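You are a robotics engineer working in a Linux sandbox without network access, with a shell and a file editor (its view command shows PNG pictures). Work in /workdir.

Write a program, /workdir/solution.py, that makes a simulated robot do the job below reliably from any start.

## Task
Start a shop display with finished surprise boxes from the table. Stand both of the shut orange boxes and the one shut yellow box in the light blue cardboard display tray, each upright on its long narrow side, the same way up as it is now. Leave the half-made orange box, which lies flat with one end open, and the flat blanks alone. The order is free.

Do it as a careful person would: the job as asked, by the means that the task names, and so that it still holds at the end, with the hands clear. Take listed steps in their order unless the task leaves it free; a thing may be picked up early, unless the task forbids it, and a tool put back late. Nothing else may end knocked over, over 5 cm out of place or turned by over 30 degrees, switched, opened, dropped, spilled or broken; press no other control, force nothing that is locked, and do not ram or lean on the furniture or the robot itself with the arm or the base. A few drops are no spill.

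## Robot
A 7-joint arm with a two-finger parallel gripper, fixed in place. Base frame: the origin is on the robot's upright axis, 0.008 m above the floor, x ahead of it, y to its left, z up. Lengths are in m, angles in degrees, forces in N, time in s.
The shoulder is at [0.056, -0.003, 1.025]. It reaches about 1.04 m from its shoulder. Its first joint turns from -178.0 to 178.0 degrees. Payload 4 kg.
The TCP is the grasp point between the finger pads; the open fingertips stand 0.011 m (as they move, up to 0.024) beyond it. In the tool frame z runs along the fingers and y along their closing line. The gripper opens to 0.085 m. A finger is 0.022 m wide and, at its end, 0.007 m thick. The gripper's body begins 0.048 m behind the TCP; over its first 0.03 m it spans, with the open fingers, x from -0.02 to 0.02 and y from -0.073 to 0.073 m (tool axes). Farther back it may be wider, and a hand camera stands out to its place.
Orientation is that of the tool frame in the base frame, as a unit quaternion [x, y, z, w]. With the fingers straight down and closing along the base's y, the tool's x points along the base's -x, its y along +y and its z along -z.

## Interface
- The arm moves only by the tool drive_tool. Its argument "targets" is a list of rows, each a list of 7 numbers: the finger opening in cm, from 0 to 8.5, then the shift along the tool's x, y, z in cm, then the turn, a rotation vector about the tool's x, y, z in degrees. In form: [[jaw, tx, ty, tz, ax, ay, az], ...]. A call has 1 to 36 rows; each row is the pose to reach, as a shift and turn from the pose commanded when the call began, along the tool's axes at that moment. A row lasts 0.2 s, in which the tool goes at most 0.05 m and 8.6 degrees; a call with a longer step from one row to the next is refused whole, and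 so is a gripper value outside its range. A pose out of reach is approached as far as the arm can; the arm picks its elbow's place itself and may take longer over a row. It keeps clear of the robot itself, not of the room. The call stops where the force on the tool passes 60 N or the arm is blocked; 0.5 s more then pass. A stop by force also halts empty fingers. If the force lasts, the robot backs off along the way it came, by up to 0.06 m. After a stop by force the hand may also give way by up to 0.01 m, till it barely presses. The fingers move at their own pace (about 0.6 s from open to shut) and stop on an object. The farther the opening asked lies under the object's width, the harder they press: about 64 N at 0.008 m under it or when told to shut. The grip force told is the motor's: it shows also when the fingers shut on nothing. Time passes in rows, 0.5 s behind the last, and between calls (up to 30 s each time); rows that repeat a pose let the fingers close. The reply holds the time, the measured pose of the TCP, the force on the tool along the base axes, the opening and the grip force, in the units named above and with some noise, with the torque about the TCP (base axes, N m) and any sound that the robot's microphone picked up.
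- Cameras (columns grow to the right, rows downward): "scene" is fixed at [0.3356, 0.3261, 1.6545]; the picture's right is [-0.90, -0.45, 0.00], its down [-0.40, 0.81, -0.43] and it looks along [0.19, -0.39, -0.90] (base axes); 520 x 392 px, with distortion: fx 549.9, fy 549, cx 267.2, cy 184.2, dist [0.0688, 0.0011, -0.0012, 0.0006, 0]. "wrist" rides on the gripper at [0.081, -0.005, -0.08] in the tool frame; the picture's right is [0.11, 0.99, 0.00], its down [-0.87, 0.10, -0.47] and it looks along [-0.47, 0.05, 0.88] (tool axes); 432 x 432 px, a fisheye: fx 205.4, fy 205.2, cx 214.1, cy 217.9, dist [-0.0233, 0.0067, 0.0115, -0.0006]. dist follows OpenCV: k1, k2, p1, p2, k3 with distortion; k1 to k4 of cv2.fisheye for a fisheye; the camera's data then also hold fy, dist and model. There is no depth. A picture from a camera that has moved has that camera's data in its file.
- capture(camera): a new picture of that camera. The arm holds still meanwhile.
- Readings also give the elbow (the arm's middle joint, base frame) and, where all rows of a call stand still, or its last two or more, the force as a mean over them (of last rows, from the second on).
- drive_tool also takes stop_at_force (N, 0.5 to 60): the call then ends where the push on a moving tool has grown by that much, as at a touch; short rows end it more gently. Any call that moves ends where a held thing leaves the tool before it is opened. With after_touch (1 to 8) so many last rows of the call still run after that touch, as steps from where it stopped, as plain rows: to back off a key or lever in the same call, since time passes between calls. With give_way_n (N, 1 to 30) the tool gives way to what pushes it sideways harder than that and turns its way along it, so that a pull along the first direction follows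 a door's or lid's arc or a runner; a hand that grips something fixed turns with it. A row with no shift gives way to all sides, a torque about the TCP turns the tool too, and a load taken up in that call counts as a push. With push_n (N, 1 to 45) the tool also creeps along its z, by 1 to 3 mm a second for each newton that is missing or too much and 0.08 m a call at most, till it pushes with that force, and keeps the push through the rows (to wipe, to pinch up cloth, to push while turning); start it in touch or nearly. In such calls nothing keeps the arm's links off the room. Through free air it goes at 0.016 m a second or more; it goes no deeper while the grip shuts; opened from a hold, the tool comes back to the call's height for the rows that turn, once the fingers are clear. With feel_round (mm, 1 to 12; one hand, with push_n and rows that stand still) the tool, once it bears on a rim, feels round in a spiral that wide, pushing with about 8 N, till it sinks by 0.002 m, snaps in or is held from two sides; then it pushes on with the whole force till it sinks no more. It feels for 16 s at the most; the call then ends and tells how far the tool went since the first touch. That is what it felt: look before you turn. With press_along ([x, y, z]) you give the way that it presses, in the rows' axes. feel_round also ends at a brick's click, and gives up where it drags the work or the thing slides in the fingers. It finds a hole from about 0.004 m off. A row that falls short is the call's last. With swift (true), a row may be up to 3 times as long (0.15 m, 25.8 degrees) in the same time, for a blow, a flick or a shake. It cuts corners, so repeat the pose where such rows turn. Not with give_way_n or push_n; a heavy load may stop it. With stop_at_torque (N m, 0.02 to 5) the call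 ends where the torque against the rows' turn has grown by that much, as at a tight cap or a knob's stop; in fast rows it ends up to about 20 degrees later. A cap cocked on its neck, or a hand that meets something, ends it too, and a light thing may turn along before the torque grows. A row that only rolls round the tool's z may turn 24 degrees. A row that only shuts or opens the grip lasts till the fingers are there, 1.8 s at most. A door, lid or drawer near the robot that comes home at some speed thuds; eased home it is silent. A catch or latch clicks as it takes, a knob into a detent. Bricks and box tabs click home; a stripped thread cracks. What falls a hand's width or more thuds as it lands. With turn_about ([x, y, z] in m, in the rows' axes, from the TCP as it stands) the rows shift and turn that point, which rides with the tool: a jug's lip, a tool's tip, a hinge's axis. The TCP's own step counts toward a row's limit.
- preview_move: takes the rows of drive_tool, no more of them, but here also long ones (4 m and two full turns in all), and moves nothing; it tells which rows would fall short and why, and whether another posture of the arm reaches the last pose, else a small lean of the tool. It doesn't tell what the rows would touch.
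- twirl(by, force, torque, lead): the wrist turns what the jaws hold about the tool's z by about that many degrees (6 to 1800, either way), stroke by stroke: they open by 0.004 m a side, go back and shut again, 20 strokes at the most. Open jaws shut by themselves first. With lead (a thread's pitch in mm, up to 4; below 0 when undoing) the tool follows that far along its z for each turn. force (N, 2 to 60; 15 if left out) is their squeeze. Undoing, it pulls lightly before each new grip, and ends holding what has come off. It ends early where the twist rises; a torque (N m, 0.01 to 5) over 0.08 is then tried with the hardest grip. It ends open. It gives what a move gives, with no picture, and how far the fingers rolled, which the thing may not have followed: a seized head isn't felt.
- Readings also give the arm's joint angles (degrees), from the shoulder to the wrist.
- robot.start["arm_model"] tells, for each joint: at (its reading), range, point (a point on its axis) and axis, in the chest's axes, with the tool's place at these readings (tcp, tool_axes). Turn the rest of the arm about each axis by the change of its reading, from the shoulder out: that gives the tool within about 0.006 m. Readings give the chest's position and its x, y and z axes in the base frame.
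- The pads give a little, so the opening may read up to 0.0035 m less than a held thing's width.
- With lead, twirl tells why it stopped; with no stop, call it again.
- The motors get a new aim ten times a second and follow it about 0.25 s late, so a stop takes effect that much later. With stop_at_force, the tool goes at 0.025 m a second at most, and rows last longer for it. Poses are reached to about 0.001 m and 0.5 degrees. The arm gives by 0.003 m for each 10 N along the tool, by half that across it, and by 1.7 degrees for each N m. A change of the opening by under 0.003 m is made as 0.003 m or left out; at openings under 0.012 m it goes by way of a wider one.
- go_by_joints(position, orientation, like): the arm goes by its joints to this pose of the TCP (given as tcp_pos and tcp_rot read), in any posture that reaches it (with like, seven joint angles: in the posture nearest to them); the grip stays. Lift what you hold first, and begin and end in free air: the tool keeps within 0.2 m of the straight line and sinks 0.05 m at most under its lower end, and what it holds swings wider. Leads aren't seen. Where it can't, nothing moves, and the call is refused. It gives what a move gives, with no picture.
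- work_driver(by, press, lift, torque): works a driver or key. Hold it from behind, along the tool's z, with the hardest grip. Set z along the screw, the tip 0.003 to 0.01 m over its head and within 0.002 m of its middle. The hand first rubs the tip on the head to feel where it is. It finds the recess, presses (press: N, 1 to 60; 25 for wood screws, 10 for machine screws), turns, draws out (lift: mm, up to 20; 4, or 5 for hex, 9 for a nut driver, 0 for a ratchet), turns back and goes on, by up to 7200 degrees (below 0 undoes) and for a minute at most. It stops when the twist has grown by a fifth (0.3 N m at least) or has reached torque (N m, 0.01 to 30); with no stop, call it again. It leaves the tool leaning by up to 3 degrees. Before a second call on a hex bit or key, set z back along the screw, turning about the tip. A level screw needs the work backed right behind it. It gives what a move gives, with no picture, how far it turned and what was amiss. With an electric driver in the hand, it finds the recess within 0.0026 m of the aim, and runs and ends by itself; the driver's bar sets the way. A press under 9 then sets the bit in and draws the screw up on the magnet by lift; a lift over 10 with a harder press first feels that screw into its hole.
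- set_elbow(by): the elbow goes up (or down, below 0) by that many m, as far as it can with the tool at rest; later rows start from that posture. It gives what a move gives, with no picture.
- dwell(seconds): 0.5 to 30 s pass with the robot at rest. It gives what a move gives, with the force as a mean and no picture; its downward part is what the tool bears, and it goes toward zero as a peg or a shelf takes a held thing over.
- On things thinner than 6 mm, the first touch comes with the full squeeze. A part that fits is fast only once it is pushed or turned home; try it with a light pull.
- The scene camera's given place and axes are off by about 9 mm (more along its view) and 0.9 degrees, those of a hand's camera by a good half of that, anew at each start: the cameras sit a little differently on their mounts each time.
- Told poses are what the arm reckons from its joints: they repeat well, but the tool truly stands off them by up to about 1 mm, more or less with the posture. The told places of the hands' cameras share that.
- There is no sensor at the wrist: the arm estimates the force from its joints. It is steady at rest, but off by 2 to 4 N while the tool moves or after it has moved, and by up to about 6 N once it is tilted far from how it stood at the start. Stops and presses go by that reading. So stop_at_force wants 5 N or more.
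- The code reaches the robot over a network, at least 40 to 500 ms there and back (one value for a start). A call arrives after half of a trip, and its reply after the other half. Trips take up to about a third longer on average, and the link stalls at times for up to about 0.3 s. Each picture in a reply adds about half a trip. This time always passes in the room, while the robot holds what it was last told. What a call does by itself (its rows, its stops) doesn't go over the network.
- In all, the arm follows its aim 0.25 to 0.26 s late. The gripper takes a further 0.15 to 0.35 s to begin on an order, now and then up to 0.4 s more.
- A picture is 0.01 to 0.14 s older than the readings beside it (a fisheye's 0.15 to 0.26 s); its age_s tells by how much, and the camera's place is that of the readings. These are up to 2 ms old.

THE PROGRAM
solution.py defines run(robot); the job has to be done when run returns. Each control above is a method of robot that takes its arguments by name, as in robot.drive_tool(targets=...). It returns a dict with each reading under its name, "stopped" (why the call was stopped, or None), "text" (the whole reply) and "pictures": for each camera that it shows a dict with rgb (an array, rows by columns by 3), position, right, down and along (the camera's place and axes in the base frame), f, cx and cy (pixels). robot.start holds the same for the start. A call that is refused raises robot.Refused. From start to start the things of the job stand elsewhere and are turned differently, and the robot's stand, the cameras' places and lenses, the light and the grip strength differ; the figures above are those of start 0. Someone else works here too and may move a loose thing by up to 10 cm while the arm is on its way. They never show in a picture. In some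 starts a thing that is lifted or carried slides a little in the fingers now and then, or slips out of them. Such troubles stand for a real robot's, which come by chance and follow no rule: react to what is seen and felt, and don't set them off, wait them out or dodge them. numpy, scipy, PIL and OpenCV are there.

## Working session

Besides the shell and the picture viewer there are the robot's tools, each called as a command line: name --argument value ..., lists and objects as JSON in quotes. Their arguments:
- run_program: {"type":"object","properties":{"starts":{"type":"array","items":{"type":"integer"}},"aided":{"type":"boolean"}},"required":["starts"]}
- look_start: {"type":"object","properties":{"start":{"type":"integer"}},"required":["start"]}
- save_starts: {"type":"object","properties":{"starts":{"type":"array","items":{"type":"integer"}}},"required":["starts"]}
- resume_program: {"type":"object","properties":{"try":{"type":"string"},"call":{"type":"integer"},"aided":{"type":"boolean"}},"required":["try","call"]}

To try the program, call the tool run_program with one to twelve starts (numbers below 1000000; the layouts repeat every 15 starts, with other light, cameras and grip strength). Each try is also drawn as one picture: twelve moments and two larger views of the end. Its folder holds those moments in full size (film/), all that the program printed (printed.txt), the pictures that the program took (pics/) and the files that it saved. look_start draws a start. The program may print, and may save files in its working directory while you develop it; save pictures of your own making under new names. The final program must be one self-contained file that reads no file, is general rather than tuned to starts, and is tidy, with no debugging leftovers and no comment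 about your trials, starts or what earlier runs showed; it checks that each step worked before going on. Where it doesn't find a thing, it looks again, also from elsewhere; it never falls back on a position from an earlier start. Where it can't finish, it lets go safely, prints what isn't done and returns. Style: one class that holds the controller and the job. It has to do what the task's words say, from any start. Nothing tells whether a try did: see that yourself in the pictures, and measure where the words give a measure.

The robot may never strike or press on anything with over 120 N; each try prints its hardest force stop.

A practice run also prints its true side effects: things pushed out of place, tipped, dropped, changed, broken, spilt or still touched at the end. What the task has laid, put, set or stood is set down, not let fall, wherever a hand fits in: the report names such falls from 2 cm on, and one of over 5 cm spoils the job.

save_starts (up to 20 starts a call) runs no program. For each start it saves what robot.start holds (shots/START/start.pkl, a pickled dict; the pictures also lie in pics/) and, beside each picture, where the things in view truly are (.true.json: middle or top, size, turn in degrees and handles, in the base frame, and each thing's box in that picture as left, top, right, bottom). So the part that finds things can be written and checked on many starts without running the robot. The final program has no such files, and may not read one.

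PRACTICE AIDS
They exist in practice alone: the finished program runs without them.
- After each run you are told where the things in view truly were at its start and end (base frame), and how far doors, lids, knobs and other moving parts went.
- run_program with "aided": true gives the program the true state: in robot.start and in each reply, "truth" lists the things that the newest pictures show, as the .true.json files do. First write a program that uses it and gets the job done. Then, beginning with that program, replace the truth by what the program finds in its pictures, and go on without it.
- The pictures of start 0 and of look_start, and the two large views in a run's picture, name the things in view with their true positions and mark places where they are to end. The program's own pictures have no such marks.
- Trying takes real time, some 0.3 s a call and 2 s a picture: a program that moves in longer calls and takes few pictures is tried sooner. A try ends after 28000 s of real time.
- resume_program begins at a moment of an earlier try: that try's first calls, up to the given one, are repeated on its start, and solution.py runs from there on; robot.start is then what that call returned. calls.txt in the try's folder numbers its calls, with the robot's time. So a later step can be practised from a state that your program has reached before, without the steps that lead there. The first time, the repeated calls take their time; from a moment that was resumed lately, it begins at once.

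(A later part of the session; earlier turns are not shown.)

View /workdir/pics/m0.png

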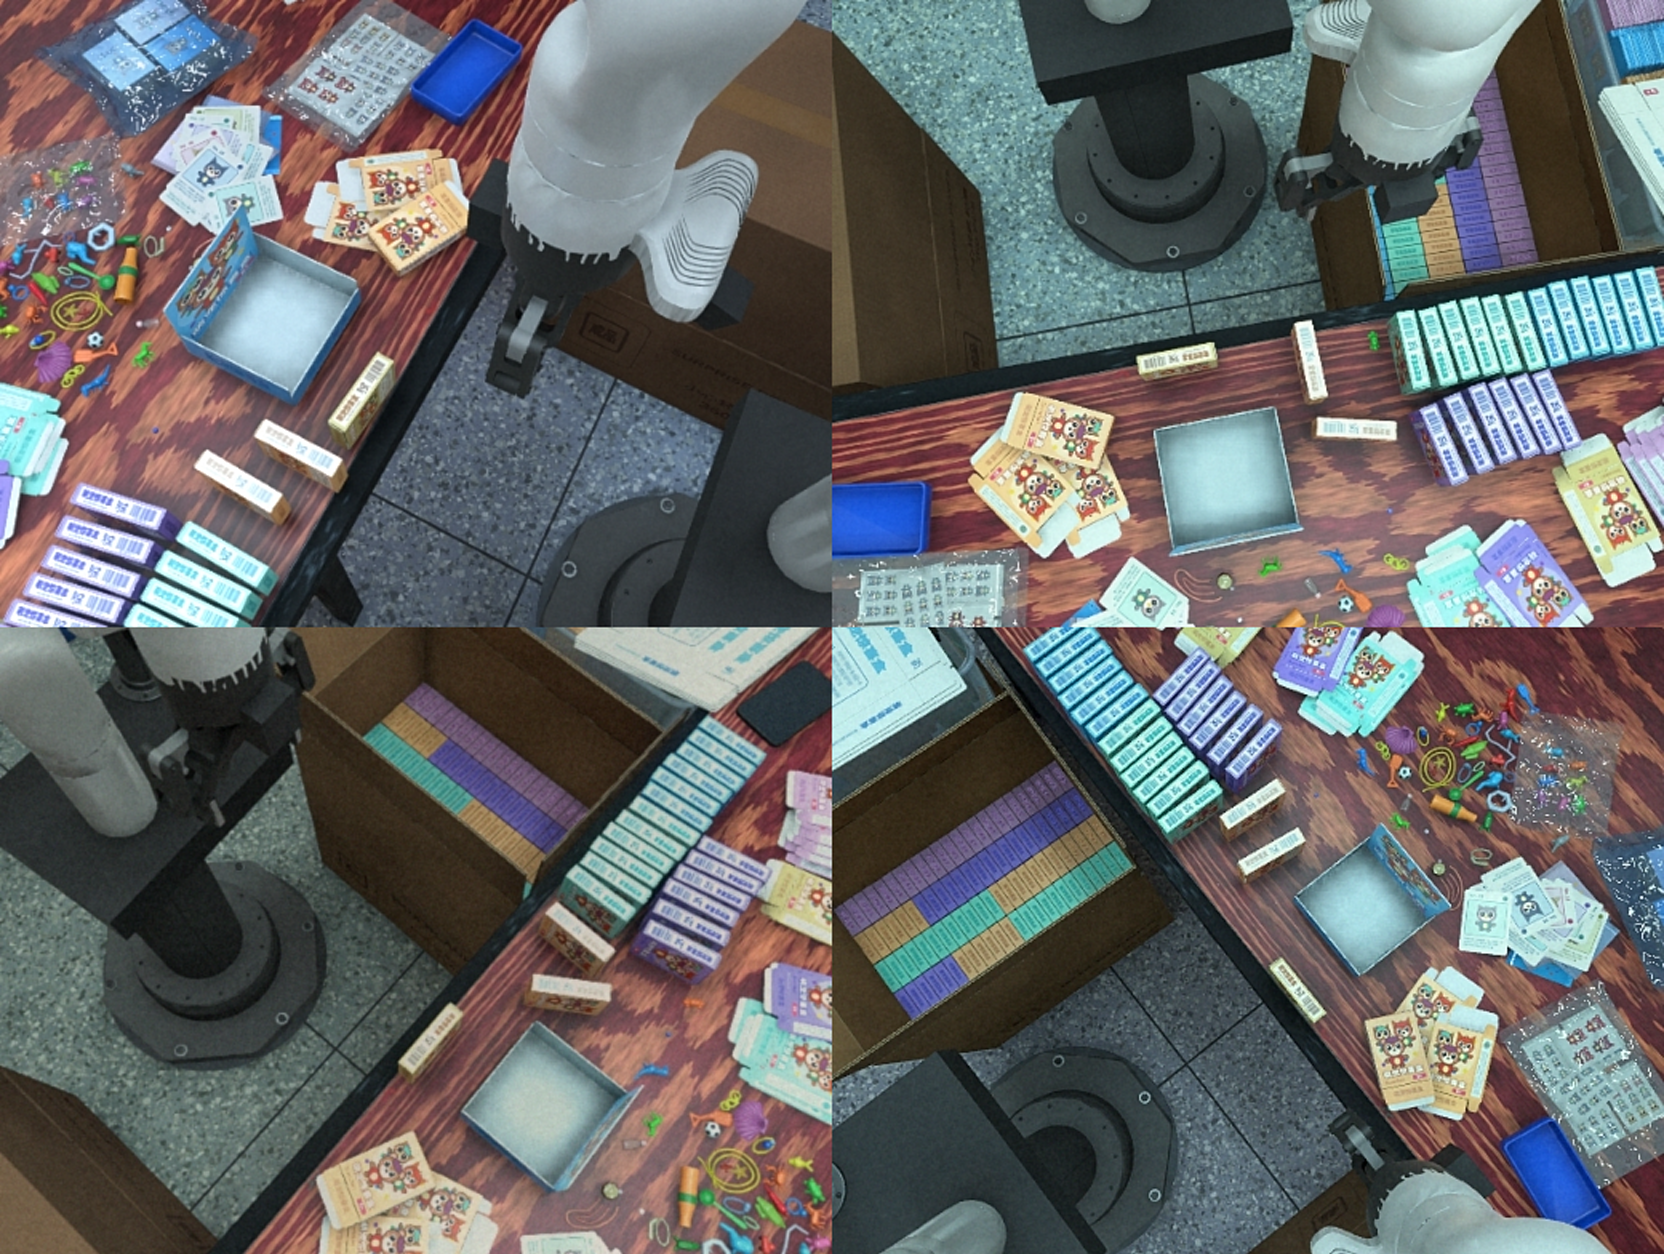

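View /workdir/pics/m1.png

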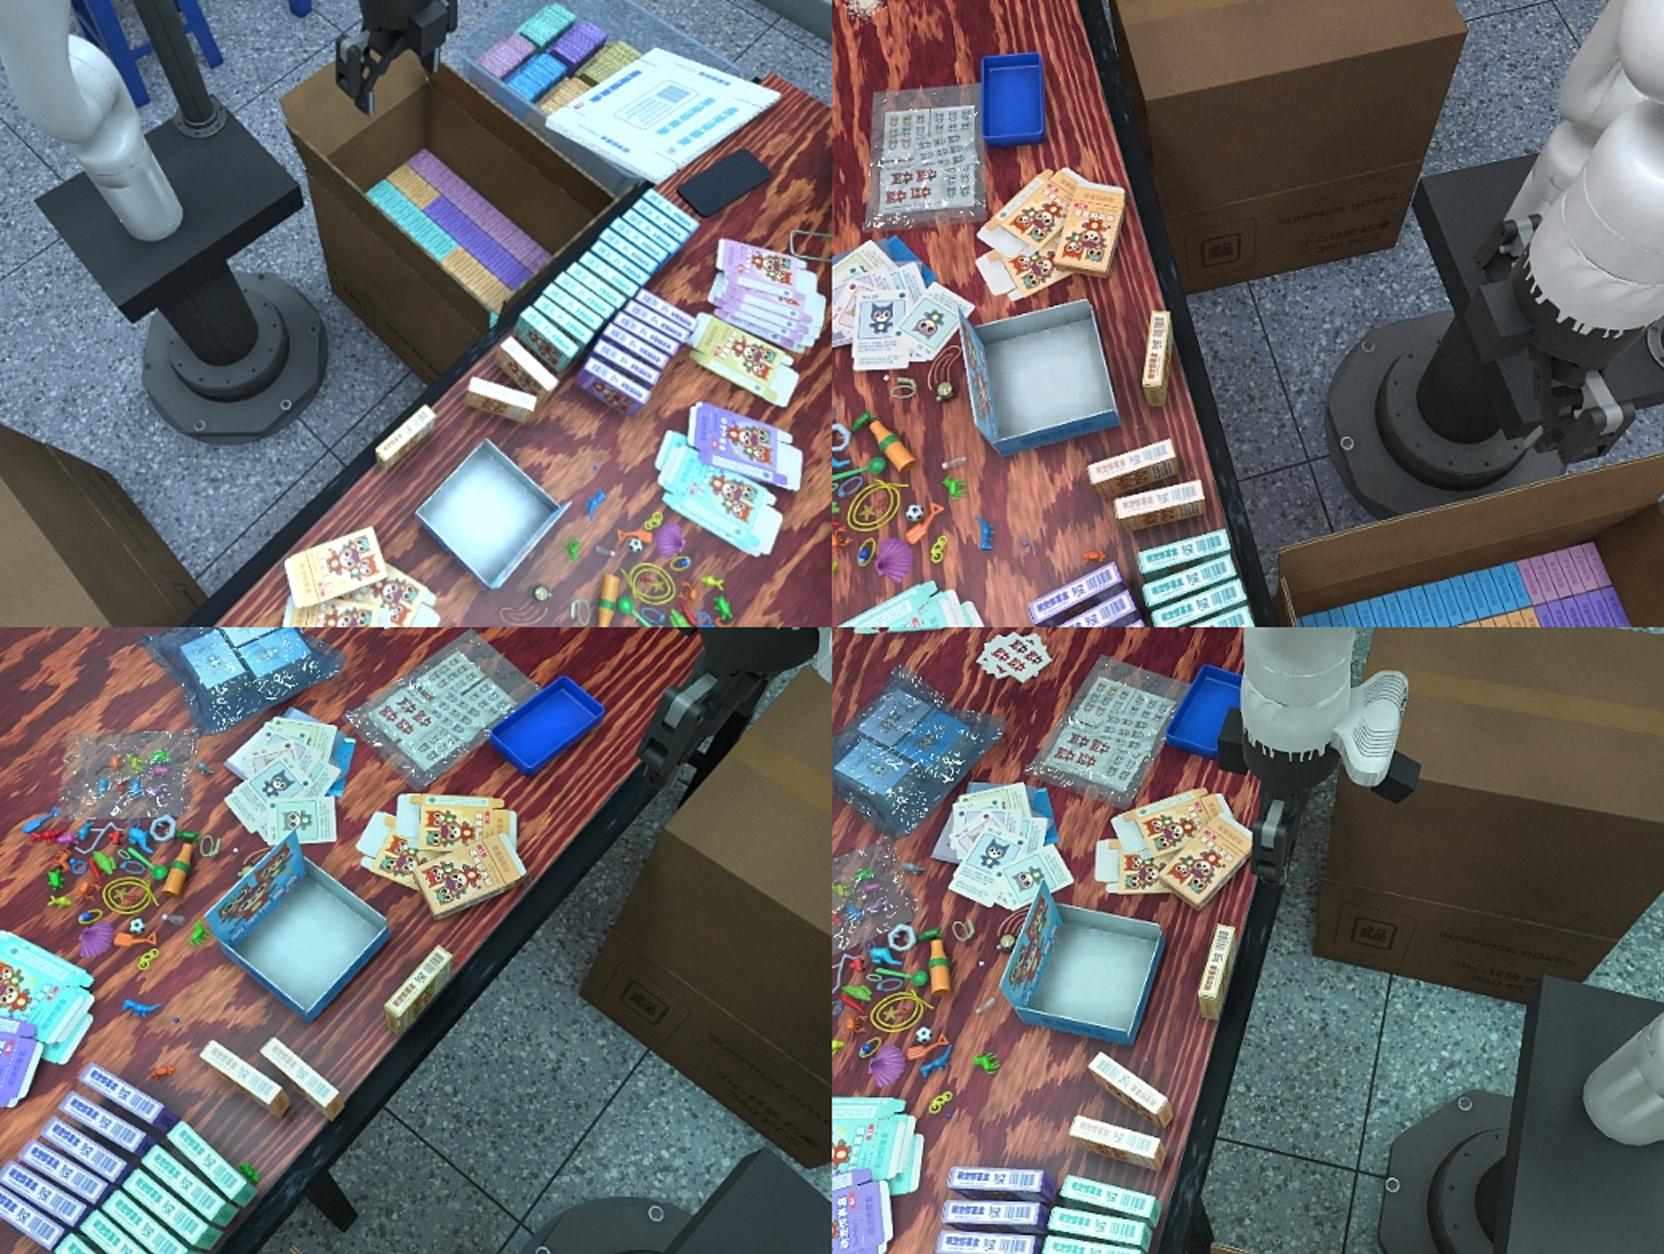

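View /workdir/pics/m2.png

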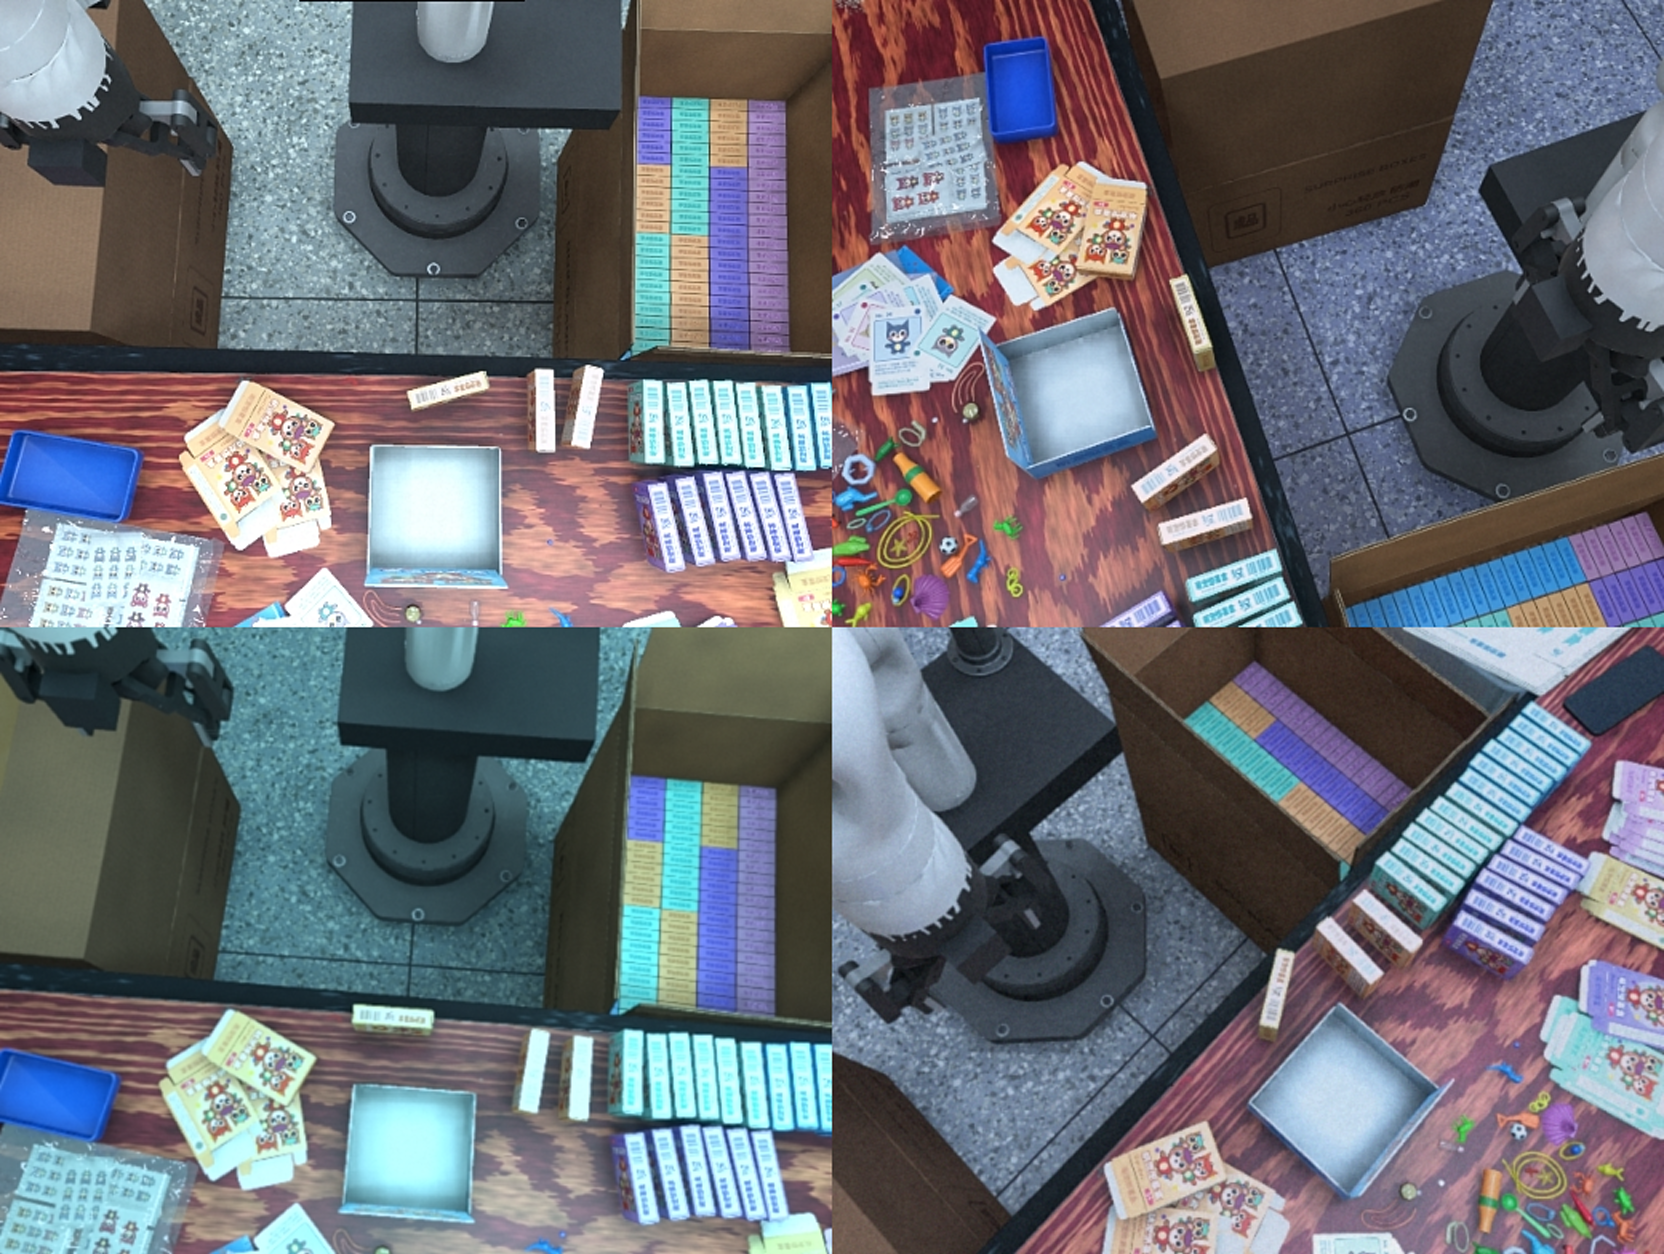

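View /workdir/pics/m3.png

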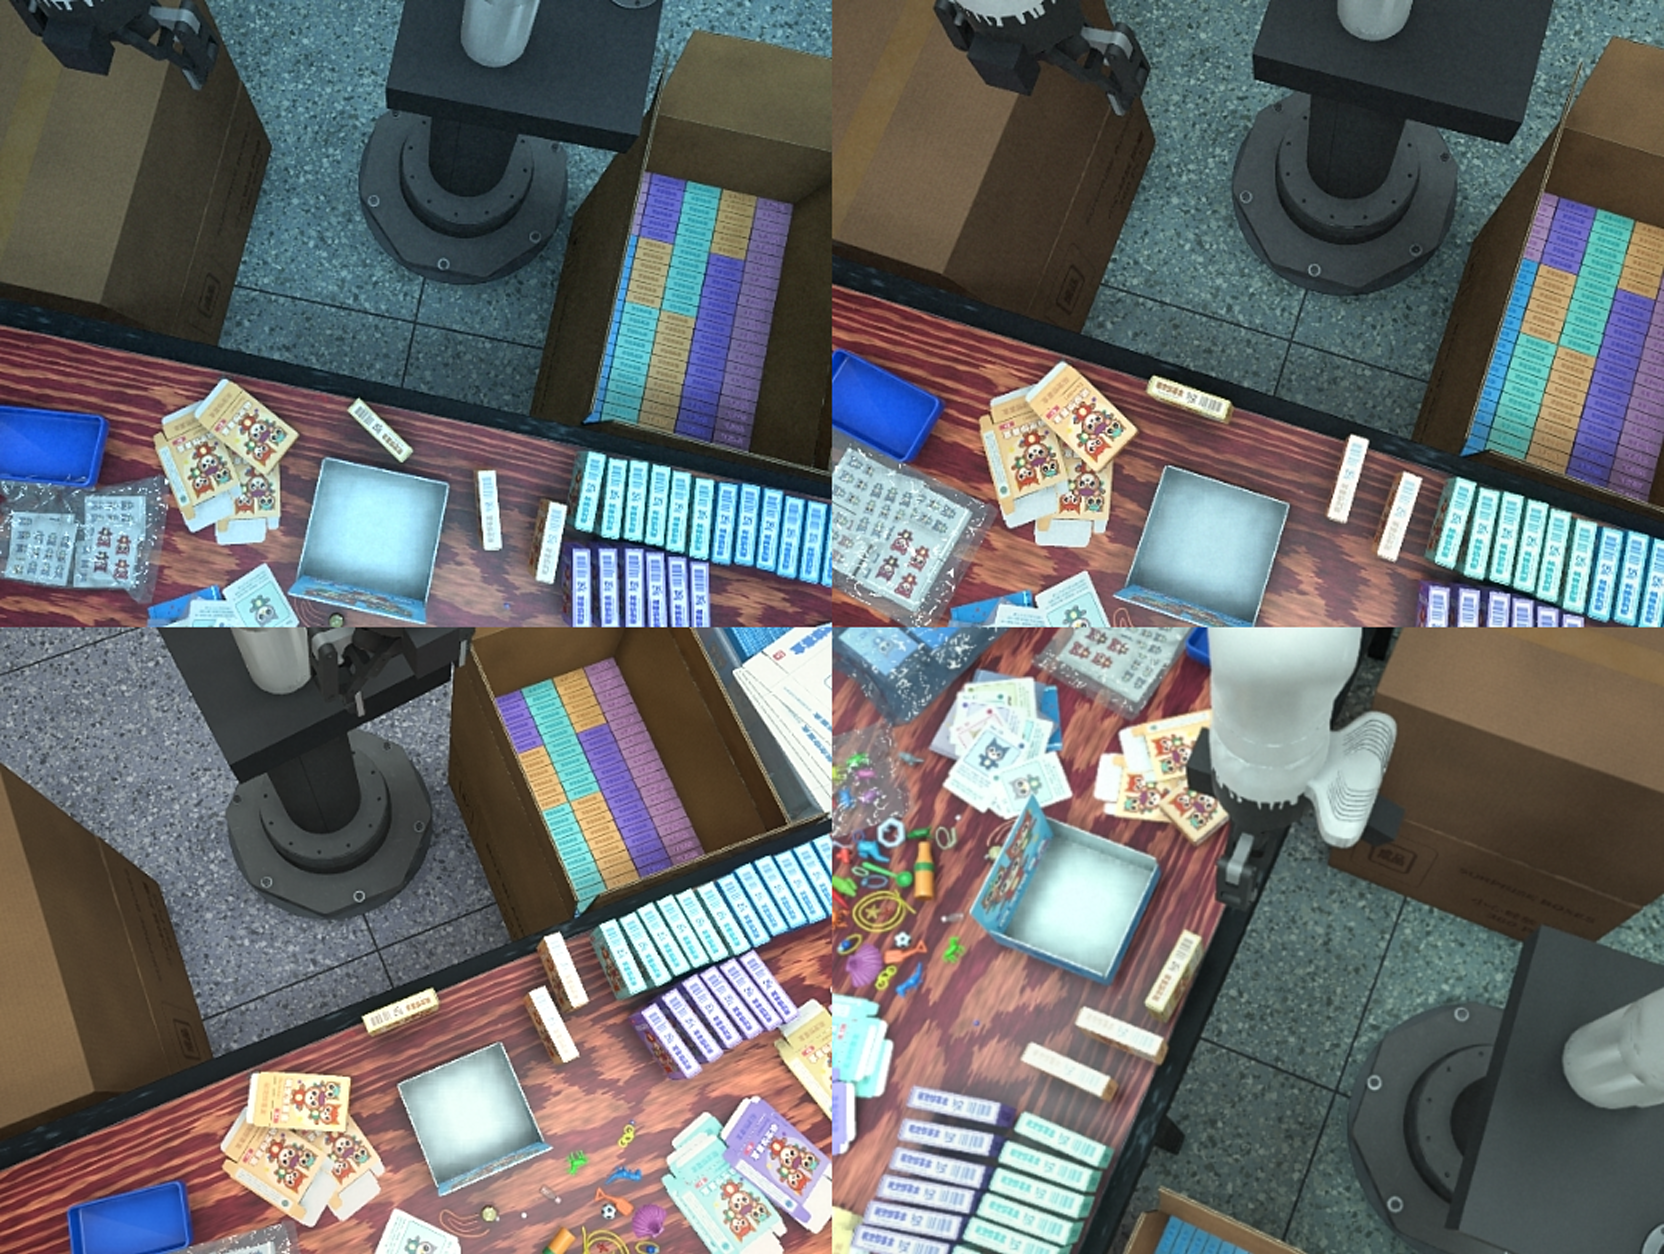

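```bash
cd /workdir; cat > solution.py <<'E'
import pickle
import numpy as np
from scipy.spatial.transform import Rotation as Rot

def down(yaw, pitch=0):
    return Rot.from_euler('z', yaw, degrees=True) * Rot.from_euler('y', pitch, degrees=True) * Rot.from_quat([0, 1, 0, 0])

class Job:
    def __init__(s, robot):
        s.r = robot; s.st = robot.start; s.jaw = 8.5; s.log = []
    def move(s, p, R, jaw=None, step=0.04, hold=0, **kw):
        p0 = np.array(s.st['tcp_pos']); R0 = Rot.from_quat(s.st['tcp_rot'])
        d = R0.inv().apply(np.array(p) - p0); w = np.degrees((R0.inv() * R).as_rotvec())
        n = int(max(1, np.ceil(np.linalg.norm(d) / step), np.ceil(np.linalg.norm(w) / 8)))
        if jaw is not None: s.jaw = jaw
        rows = [[s.jaw, *(d * 100 * k / n), *(w * k / n)] for k in range(1, n + 1)]
        rows += [rows[-1]] * hold
        s.st = s.r.drive_tool(targets=[[float(x) for x in r] for r in rows], **kw)
        s.say('move')
    def grip(s, jaw):
        s.jaw = jaw
        s.st = s.r.drive_tool(targets=[[jaw, 0, 0, 0, 0, 0, 0]] * 3)
        s.say('grip %.2f' % jaw)
    def say(s, t):
        st = s.st
        print(t, st['time_s'], st['tcp_pos'], st['ft_force'], st['opening'], st['gripper_force'], st['stopped'], list(st['pictures']))
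    def cap(s, cam='wrist'):
        c = s.r.capture(camera=cam); s.log.append(c); return c

def run(robot):
    j = Job(robot)
    T = robot.start['truth']
    print(type(T), str(T)[:600])
    things = T if isinstance(T, list) else T['things']
    boxes = [t for t in things if t['name'] == 'surprise box'][:3]
    tray = [t for t in things if t['name'] == 'display tray' and 'top' in t][0]
    tx, ty, tz = tray['top']
    j.move([tx - 0.08, ty + 0.08, 1.0], down(0, 28)); print(j.st['text']); c = j.cap(); print(c['text'][:900], c.keys())
    j.move([tx - 0.05, ty + 0.08, 0.93], down(0, 0)); j.cap()
    j.move([tx - 0.05, ty + 0.08, 0.93], down(80, 0)); j.cap()
    j.move([tx - 0.05, ty + 0.08, 0.93], down(-80, 0)); j.cap()
    for i, b in enumerate(boxes):
        yaw = (b['yaw'] + 90 + 90) % 180 - 90
        x, y, z = b['centre']
        j.move([x, y, 0.90], down(yaw), jaw=3.6); j.cap()
        j.move([x, y, z + 0.065], down(yaw)); j.cap()
        j.move([x, y, z + 0.022], down(yaw), step=0.015); j.cap()
        for g in ([2.5, 2.2, 1.9], [2.4, 2.1, 1.8], [2.3, 2.0, 1.7])[i]:
            j.grip(g)
        j.cap()
        j.move([x, y, z + 0.10], down(yaw), step=0.02); j.cap(); j.cap('scene')
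        ty_ = tray['yaw'] + 90
        o = Rot.from_euler('z', ty_, degrees=True).apply([0, (-0.038, 0.038, 0)[i], 0])
        j.move([tx + o[0], ty + o[1], z + 0.10], down(ty_), step=0.02); j.cap()
        j.move([tx + o[0], ty + o[1], z + 0.03], down(ty_), step=0.015)
        for dz in (0.025, 0.024, 0.023, 0.022, 0.021, 0.020):
            j.move([tx + o[0], ty + o[1], z + dz], down(ty_), hold=2)
            if j.st['ft_force'][2] > 8: break
        j.grip(3.0); print(j.st['text']); j.cap('scene')
        j.move([tx + o[0], ty + o[1], 0.90], down(ty_), step=0.02); j.cap()
    pickle.dump(j.log, open('log.pkl', 'wb'))
E
```

```text
(no output)
```

run_program --starts '[0]' --aided true

```text
start 0: the program ran to its end; ended at 94 s after 86 calls; force stops 0; side effects: none; picture: runs/002_start0/film.png
truly, at the start (base frame, m): surprise box middle [0.551, 0.155, 0.774], turned -92.0 degrees; display tray top [0.659, 0.032, 0.743], turned -92.0 degrees; surprise box middle [0.587, 0.208, 0.774], turned -94.0 degrees; surprise box middle [0.524, 0.076, 0.774], turned -6.0 degrees; yellow surprise box lid middle [0.528, 0.121, 0.774], turned to 0.0 degrees (shut 0.0, open 100.0)
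truly, at the end (base frame, m): surprise box middle [0.659, -0.006, 0.776], turned -92.0 degrees; display tray top [0.658, 0.032, 0.743], turned -91.0 degrees; surprise box middle [0.659, 0.07, 0.776], turned -92.0 degrees; surprise box middle [0.524, 0.076, 0.774], turned -6.0 degrees; display tray middle [0.658, 0.032, 0.797], turned -91.0 degrees; leftmost orange flat box blank top left dust flap middle [0.674, -0.093, 0.743], turned to -0.0 degrees (shut -30.0, open 110.0); yellow surprise box lid middle [0.528, 0.121, 0.774], turned to 0.0 degrees (shut 0.0, open 100.0); half-made box top lid tab middle [0.588, -0.101, 0.763], turned to 90.0 degrees (shut 0.0, open 90.0); toy bottle middle [0.785, 0.093, 0.748], turned 31.0 degrees; half-made box top lid middle [0.591, -0.097, 0.754], turned to -0.0 degrees (shut 0.0, open 100.0); toy horse middle [0.771, 0.126, 0.746], turned -112.0 degrees; leftmost orange flat box blank front panel middle [0.63, -0.126, 0.745], turned to 3.0 degrees (shut 1.0, open 179.0); picture card middle [0.772, -0.087, 0.748], turned -48.0 degrees; leftmost orange flat box blank top lid tab middle [0.7, -0.128, 0.743], turned to -0.0 degrees (shut 0.0, open 90.0); leftmost orange flat box blank top lid middle [0.686, -0.132, 0.743], turned to 90.0 degrees (shut 0.0, open 100.0); toy telescope middle [0.837, 0.054, 0.752], turned -65.0 degrees
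truly, parts that move: yellow surprise box lid turns from 0 (shut) to 100 (open) degrees: 0 at the start, 0 to 0 on the way, 0 at the end; half-made box top lid tab turns from 0 (shut) to 90 (open) degrees: 90 at the start, 90 to 90 on the way, 90 at the end; half-made box top lid turns from 0 (shut) to 100 (open) degrees: -0 at the start, -0 to -0 on the way, -0 at the end; rightmost green surprise box lid turns from 0 (shut) to 100 (open) degrees: 0 at the start, 0 to 0 on the way, 0 at the end; fifth-from-left green surprise box lid tab turns from 0 (shut) to 90 (open) degrees: 90 at the start, 90 to 90 on the way, 90 at the end; fifth-from-left green surprise box lid turns from 0 (shut) to 100 (open) degrees: 0 at the start, 0 to 0 on the way, 0 at the end; fourth-from-left green surprise box lid turns from 0 (shut) to 100 (open) degrees: 0 at the start, 0 to 0 on the way, 0 at the end; yellow surprise box lid tab turns from 0 (shut) to 90 (open) degrees: 90 at the start, 90 to 90 on the way, 90 at the end
 []
move 60.9 [0.6608, 0.0696, 0.798] [1.1, 0.7, 5.4] 0.0182 2.2 None []
move 62.1 [0.6609, 0.0699, 0.797] [0.0, 0.0, 7.9] 0.0182 3.4 None []
move 63.4 [0.6593, 0.0702, 0.7916] [1.5, -0.6, 4.4] 0.0182 2.1 None []
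grip 3.00 65.4 [0.6592, 0.0701, 0.7916] [1.1, -0.3, -0.2] 0.03 0.0 None []
time_s: 65.4
tcp_pos: [0.6592, 0.0701, 0.7916]
tcp_rot: [0.014, 1.0, -0.003, 0.002]
ft_force: [1.1, -0.3, -0.2]
mean force: [0.93, -0.26, -0.07]
ft_torque: [0.12, 0.07, -0.04]
opening: 0.03
gripper_force: 0.0
joint angles: [-20.7, 79.8, -83.7, 67.8, 78.6, 88.3, 132.0]
elbow: [0.4429, -0.1561, 1.105]
joints allow a turn about the tool's z of: [360.0, -40.0]
chest position: [-0.0, -0.0001, 1.0248]
chest axes: [[1.0, 0.0, 0.0], [0.0, 1.0, 0.0], [0.0, 0.0, 1.0]]
move 67.5 [0.6604, 0.0703, 0.8976] [0.2, -0.3, -0.4] 0.03 0.0 None []
move 70.3 [0.5594, 0.0754, 0.8989] [1.4, -0.3, -1.9] 0.0361 0.1 None []
move 71.3 [0.5578, 0.0749, 0.8976] [1.3, 0.6, -0.8] 0.0361 0.0 None []
move 72.4 [0.554, 0.0765, 0.8912] [1.2, -0.2, 0.0] 0.0361 0.0 None []
grip 2.30 74.2 [0.554, 0.0764, 0.8911] [1.0, -0.2, 0.2] 0.0232 0.0 None []
grip 2.00 75.5 [0.554, 0.0764, 0.8911] [1.2, -0.2, 0.2] 0.0201 0.2 None []
grip 1.70 76.7 [0.554, 0.0764, 0.8911] [1.0, -0.2, 0.1] 0.0171 0.0 None []
move 77.7 [0.5526, 0.0769, 0.891] [0.9, 0.6, 0.3] 0.0171 0.1 None []
move 80.4 [0.6584, 0.0316, 0.8738] [-0.2, -1.3, -1.6] 0.0171 0.0 None []
move 82.2 [0.6588, 0.0318, 0.8035] [-0.1, 0.8, 0.3] 0.0171 0.0 None []
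move 83.5 [0.6598, 0.0322, 0.8001] [0.7, -0.7, 0.5] 0.0171 0.1 None []
move 84.7 [0.6589, 0.0317, 0.7978] [-0.5, -0.5, -1.5] 0.0171 0.0 None []
move 85.9 [0.6589, 0.0317, 0.7968] [1.2, 0.2, -0.2] 0.0171 0.0 None []
move 87.2 [0.6585, 0.0326, 0.796] [-0.1, -0.3, -0.1] 0.0171 0.1 None []
move 88.4 [0.6598, 0.0323, 0.7947] [1.0, -0.1, -1.0] 0.0171 0.1 None []
move 89.6 [0.6589, 0.0317, 0.7938] [1.3, 0.7, -0.3] 0.0171 0.0 None []
grip 3.00 91.3 [0.6588, 0.0318, 0.7938] [1.8, 1.1, 0.2] 0.03 0.1 None []
time_s: 91.3
tcp_pos: [0.6588, 0.0318, 0.7938]
tcp_rot: [0.017, 1.0, 0.0, 0.0]
ft_force: [1.8, 1.1, 0.2]
mean force: [1.61, 1.01, 0.08]
ft_torque: [-0.08, 0.34, -0.17]
opening: 0.03
gripper_force: 0.1
joint angles: [-24.9, 82.8, -89.8, 68.6, 83.3, 92.4, 134.3]
elbow: [0.4329, -0.1862, 1.084]
joints allow a turn about the tool's z of: [360.0, -40.0]
chest position: [-0.0, -0.0001, 1.0248]
chest axes: [[1.0, 0.0, 0.0], [0.0, 1.0, 0.0], [0.0, 0.0, 1.0]]
move 93.3 [0.6588, 0.0324, 0.9007] [0.6, -0.1, -0.5] 0.03 0.1 None []
```

```bash
cd /workdir; ls runs runs/002_start0 runs/002_start0/pics | head -70; cut -c1-220 runs/002_start0/printed.txt | grep -v -E "^(chest|elbow|ft_|tcp_|opening|gripper_f|time_s)" | head -70; head -8 runs/002_start0/calls.txt | cut -c1-200
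```

```text
runs:
002_start0

runs/002_start0:
calls.txt
film
film.png
log.pkl
pics
printed.txt
solution.py

runs/002_start0/pics:
000_scene.json
000_scene.png
000_wrist.json
000_wrist.png
002_wrist.json
002_wrist.png
004_wrist.json
004_wrist.png
007_wrist.json
007_wrist.png
009_wrist.json
009_wrist.png
012_wrist.json
012_wrist.png
014_wrist.json
014_wrist.png
016_wrist.json
016_wrist.png
021_wrist.json
021_wrist.png
023_wrist.json
023_wrist.png
024_scene.json
024_scene.png
026_wrist.json
026_wrist.png
037_scene.json
037_scene.png
039_wrist.json
039_wrist.png
041_wrist.json
041_wrist.png
044_wrist.json
044_wrist.png
046_wrist.json
046_wrist.png
051_wrist.json
051_wrist.png
053_wrist.json
053_wrist.png
054_scene.json
054_scene.png
056_wrist.json
056_wrist.png
067_scene.json
067_scene.png
069_wrist.json
069_wrist.png
071_wrist.json
071_wrist.png
074_wrist.json
074_wrist.png
076_wrist.json
076_wrist.png
081_wrist.json
081_wrist.png
083_wrist.json
<class 'list'> [{'name': 'surprise box', 'centre': [0.551, 0.155, 0.774], 'size': [0.02, 0.088, 0.064], 'yaw': -92.0, 'tilt': 0, 'foot_top_z': [0.742, 0.806]}, {'name': 'display tray', 'top': [0.659, 0.032, 0.743], 'size
move 2.7 [0.5646, 0.1086, 1.01] [1.0, 0.8, 0.0] 0.0851 0.0 None []
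joint angles: [2.3, 54.8, -26.8, 35.2, 13.0, 117.5, 160.0]
out of reach, approached as far as the arm can: row 7 (row 7: joint 6 at its end (1 is at the shoulder); short by 0.018 m and 2.0 degrees)
joints allow a turn about the tool's z of: [350.0, -10.0]
taken dict_keys(['stopped', 'text', 'taken', 'truth', 'pictures'])
move 4.3 [0.609, 0.1129, 0.9296] [1.4, 1.3, 0.8] 0.0851 0.1 None []
move 7.3 [0.609, 0.1108, 0.9296] [1.0, 0.5, 0.7] 0.0851 0.1 None []
move 11.6 [0.609, 0.1129, 0.9302] [1.1, 1.4, 0.7] 0.0851 0.1 None []
move 14.4 [0.5508, 0.1547, 0.8999] [1.9, -0.8, -0.6] 0.0357 0.1 None []
move 15.7 [0.5507, 0.1551, 0.8397] [1.1, -0.4, 0.0] 0.0357 0.0 None []
move 17.3 [0.5508, 0.1543, 0.7958] [1.0, -0.1, -0.3] 0.0357 0.1 None []
grip 2.50 19.3 [0.5509, 0.1545, 0.7961] [1.0, 0.0, -0.2] 0.0247 0.1 None []
grip 2.20 20.5 [0.5509, 0.1545, 0.7961] [0.9, 0.0, -0.2] 0.0217 0.0 None []
grip 1.90 21.8 [0.5509, 0.1545, 0.7961] [0.9, -0.1, -0.3] 0.0201 4.4 None []
move 23.6 [0.5514, 0.1549, 0.8737] [1.2, 0.1, -1.0] 0.0201 4.7 None []
move 26.6 [0.6574, -0.0064, 0.8739] [-0.1, 0.8, -1.6] 0.0201 4.0 None []
move 28.4 [0.6577, -0.0055, 0.804] [0.9, 0.3, -0.4] 0.0201 3.9 None []
move 29.7 [0.6579, -0.0063, 0.7992] [0.8, 0.3, 0.6] 0.0201 4.8 None []
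move 30.9 [0.6579, -0.006, 0.7985] [0.7, 0.4, -1.5] 0.0201 4.7 None []
move 32.1 [0.6577, -0.006, 0.7976] [0.8, -1.0, 2.2] 0.0198 4.8 None []
move 33.4 [0.6577, -0.0058, 0.7976] [1.2, -1.8, 3.3] 0.0201 4.6 None []
move 34.6 [0.6578, -0.0059, 0.7976] [-1.2, -1.3, 7.8] 0.0198 5.3 None []
move 35.9 [0.6579, -0.0058, 0.7971] [-1.4, 0.7, 13.1] 0.0201 6.1 None []
grip 3.00 37.9 [0.6584, -0.006, 0.797] [0.4, 0.5, -0.9] 0.0304 0.0 None []
mean force: [0.61, 0.45, -0.59]
joint angles: [-28.9, 79.9, -85.3, 69.4, 79.3, 88.9, 137.8]
joints allow a turn about the tool's z of: [360.0, -30.0]
move 40.0 [0.6566, -0.0055, 0.8923] [0.7, -2.2, 0.6] 0.0304 0.2 None []
move 42.0 [0.5877, 0.208, 0.8993] [0.8, 0.0, 0.1] 0.0365 0.1 None []
move 43.3 [0.5873, 0.208, 0.8381] [1.0, 0.1, 0.2] 0.0365 0.0 None []
move 44.7 [0.5874, 0.2075, 0.7962] [1.3, 0.4, 0.1] 0.0365 0.1 None []
grip 2.40 46.6 [0.5873, 0.2075, 0.7963] [1.0, 0.3, -0.3] 0.0243 0.1 None []
grip 2.10 47.8 [0.5873, 0.2075, 0.7963] [1.0, 0.4, -0.4] 0.0217 0.1 None []
grip 1.80 49.8 [0.5873, 0.2075, 0.7964] [0.9, 0.3, -0.4] 0.0277 1.8 stopped in row 3: the held thing left the tool; the commanded pose is now the measured one []
move 51.5 [0.5868, 0.2082, 0.8743] [0.8, -0.4, -0.9] 0.0182 2.2 None []
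move 54.1 [0.6605, 0.0695, 0.8728] [0.6, 0.4, 0.4] 0.0182 2.2 None []
move 56.0 [0.6602, 0.0699, 0.8045] [0.7, -1.2, -0.5] 0.0182 2.2 None []
move 57.2 [0.6599, 0.0708, 0.7992] [0.2, 0.0, -0.7] 0.0182 2.4 None []
move 58.4 [0.6608, 0.0698, 0.7981] [0.2, -0.3, -0.1] 0.0182 2.7 None []
move 59.7 [0.6609, 0.0699, 0.7981] [0.7, 0.3, 2.3] 0.0182 2.2 None []
move 60.9 [0.6608, 0.0696, 0.798] [1.1, 0.7, 5.4] 0.0182 2.2 None []
move 62.1 [0.6609, 0.0699, 0.797] [0.0, 0.0, 7.9] 0.0182 3.4 None []
move 63.4 [0.6593, 0.0702, 0.7916] [1.5, -0.6, 4.4] 0.0182 2.1 None []
grip 3.00 65.4 [0.6592, 0.0701, 0.7916] [1.1, -0.3, -0.2] 0.03 0.0 None []
mean force: [0.93, -0.26, -0.07]
joint angles: [-20.7, 79.8, -83.7, 67.8, 78.6, 88.3, 132.0]
joints allow a turn about the tool's z of: [360.0, -40.0]
move 67.5 [0.6604, 0.0703, 0.8976] [0.2, -0.3, -0.4] 0.03 0.0 None []
move 70.3 [0.5594, 0.0754, 0.8989] [1.4, -0.3, -1.9] 0.0361 0.1 None []
move 71.3 [0.5578, 0.0749, 0.8976] [1.3, 0.6, -0.8] 0.0361 0.0 None []
move 72.4 [0.554, 0.0765, 0.8912] [1.2, -0.2, 0.0] 0.0361 0.0 None []
grip 2.30 74.2 [0.554, 0.0764, 0.8911] [1.0, -0.2, 0.2] 0.0232 0.0 None []
grip 2.00 75.5 [0.554, 0.0764, 0.8911] [1.2, -0.2, 0.2] 0.0201 0.2 None []
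grip 1.70 76.7 [0.554, 0.0764, 0.8911] [1.0, -0.2, 0.1] 0.0171 0.0 None []
move 77.7 [0.5526, 0.0769, 0.891] [0.9, 0.6, 0.3] 0.0171 0.1 None []
move 80.4 [0.6584, 0.0316, 0.8738] [-0.2, -1.3, -1.6] 0.0171 0.0 None []
move 82.2 [0.6588, 0.0318, 0.8035] [-0.1, 0.8, 0.3] 0.0171 0.0 None []
move 83.5 [0.6598, 0.0322, 0.8001] [0.7, -0.7, 0.5] 0.0171 0.1 None []
move 84.7 [0.6589, 0.0317, 0.7978] [-0.5, -0.5, -1.5] 0.0171 0.0 None []
move 85.9 [0.6589, 0.0317, 0.7968] [1.2, 0.2, -0.2] 0.0171 0.0 None []
move 87.2 [0.6585, 0.0326, 0.796] [-0.1, -0.3, -0.1] 0.0171 0.1 None []
move 88.4 [0.6598, 0.0323, 0.7947] [1.0, -0.1, -1.0] 0.0171 0.1 None []
move 89.6 [0.6589, 0.0317, 0.7938] [1.3, 0.7, -0.3] 0.0171 0.0 None []
grip 3.00 91.3 [0.6588, 0.0318, 0.7938] [1.8, 1.1, 0.2] 0.03 0.1 None []
mean force: [1.61, 1.01, 0.08]
joint angles: [-24.9, 82.8, -89.8, 68.6, 83.3, 92.4, 134.3]
joints allow a turn about the tool's z of: [360.0, -40.0]
move 93.3 [0.6588, 0.0324, 0.9007] [0.6, -0.1, -0.5] 0.03 0.1 None []
1 2.7 s drive_tool
2 2.8 s capture
3 4.3 s drive_tool
4 4.5 s capture
5 7.3 s drive_tool
6 7.5 s capture
7 11.6 s drive_tool
8 11.7 s capture
```

View /workdir/runs/002_start0/film.png

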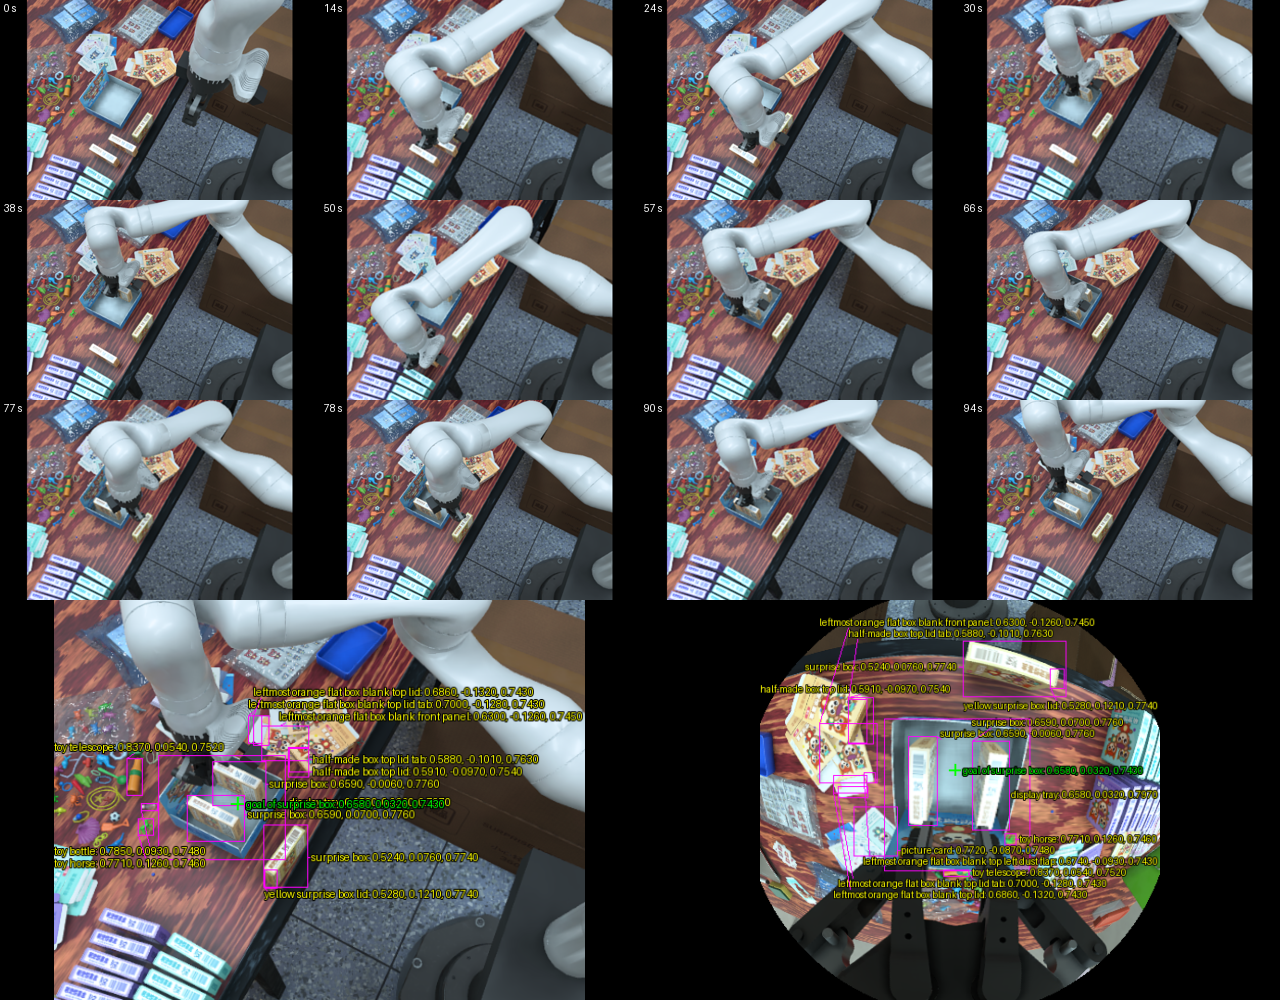

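```bash
cd /workdir; cat > mont.py <<'E'
import sys, cv2, numpy as np
def mont(files, out, cols=3, scale=1.0):
    ims=[cv2.imread(f) if isinstance(f,str) else f for f in files]
    h=max(i.shape[0] for i in ims); w=max(i.shape[1] for i in ims)
    ims=[cv2.copyMakeBorder(i,0,h-i.shape[0],0,w-i.shape[1],cv2.BORDER_CONSTANT) for i in ims]
    while len(ims)%cols: ims.append(np.zeros_like(ims[0]))
    im=np.vstack([np.hstack(ims[i:i+cols]) for i in range(0,len(ims),cols)])
    cv2.imwrite(out,cv2.resize(im,None,fx=scale,fy=scale,interpolation=cv2.INTER_CUBIC if scale>1 else cv2.INTER_AREA))
if __name__=='__main__':
    mont(sys.argv[3:],'pics/m.jpg',int(sys.argv[1]),float(sys.argv[2]))
E
P=runs/002_start0/pics; python3 mont.py 3 1.15 $P/002_wrist.png $P/004_wrist.png $P/009_wrist.png $P/012_wrist.png $P/014_wrist.png $P/026_wrist.png; cat $P/007_wrist.json
```

```text
{"position": [0.5631, 0.0422, 1.009], "right": [-0.8555, 0.5179, -0.0037], "down": [0.454, 0.7533, 0.4758], "along": [0.2492, 0.4054, -0.8795], "f": 205.4, "cx": 214.1, "cy": 217.9, "fy": 205.2, "dist": [-0.0233, 0.0067, 0.0115, -0.0006], "model": "fisheye", "age_s": 0.171}
```

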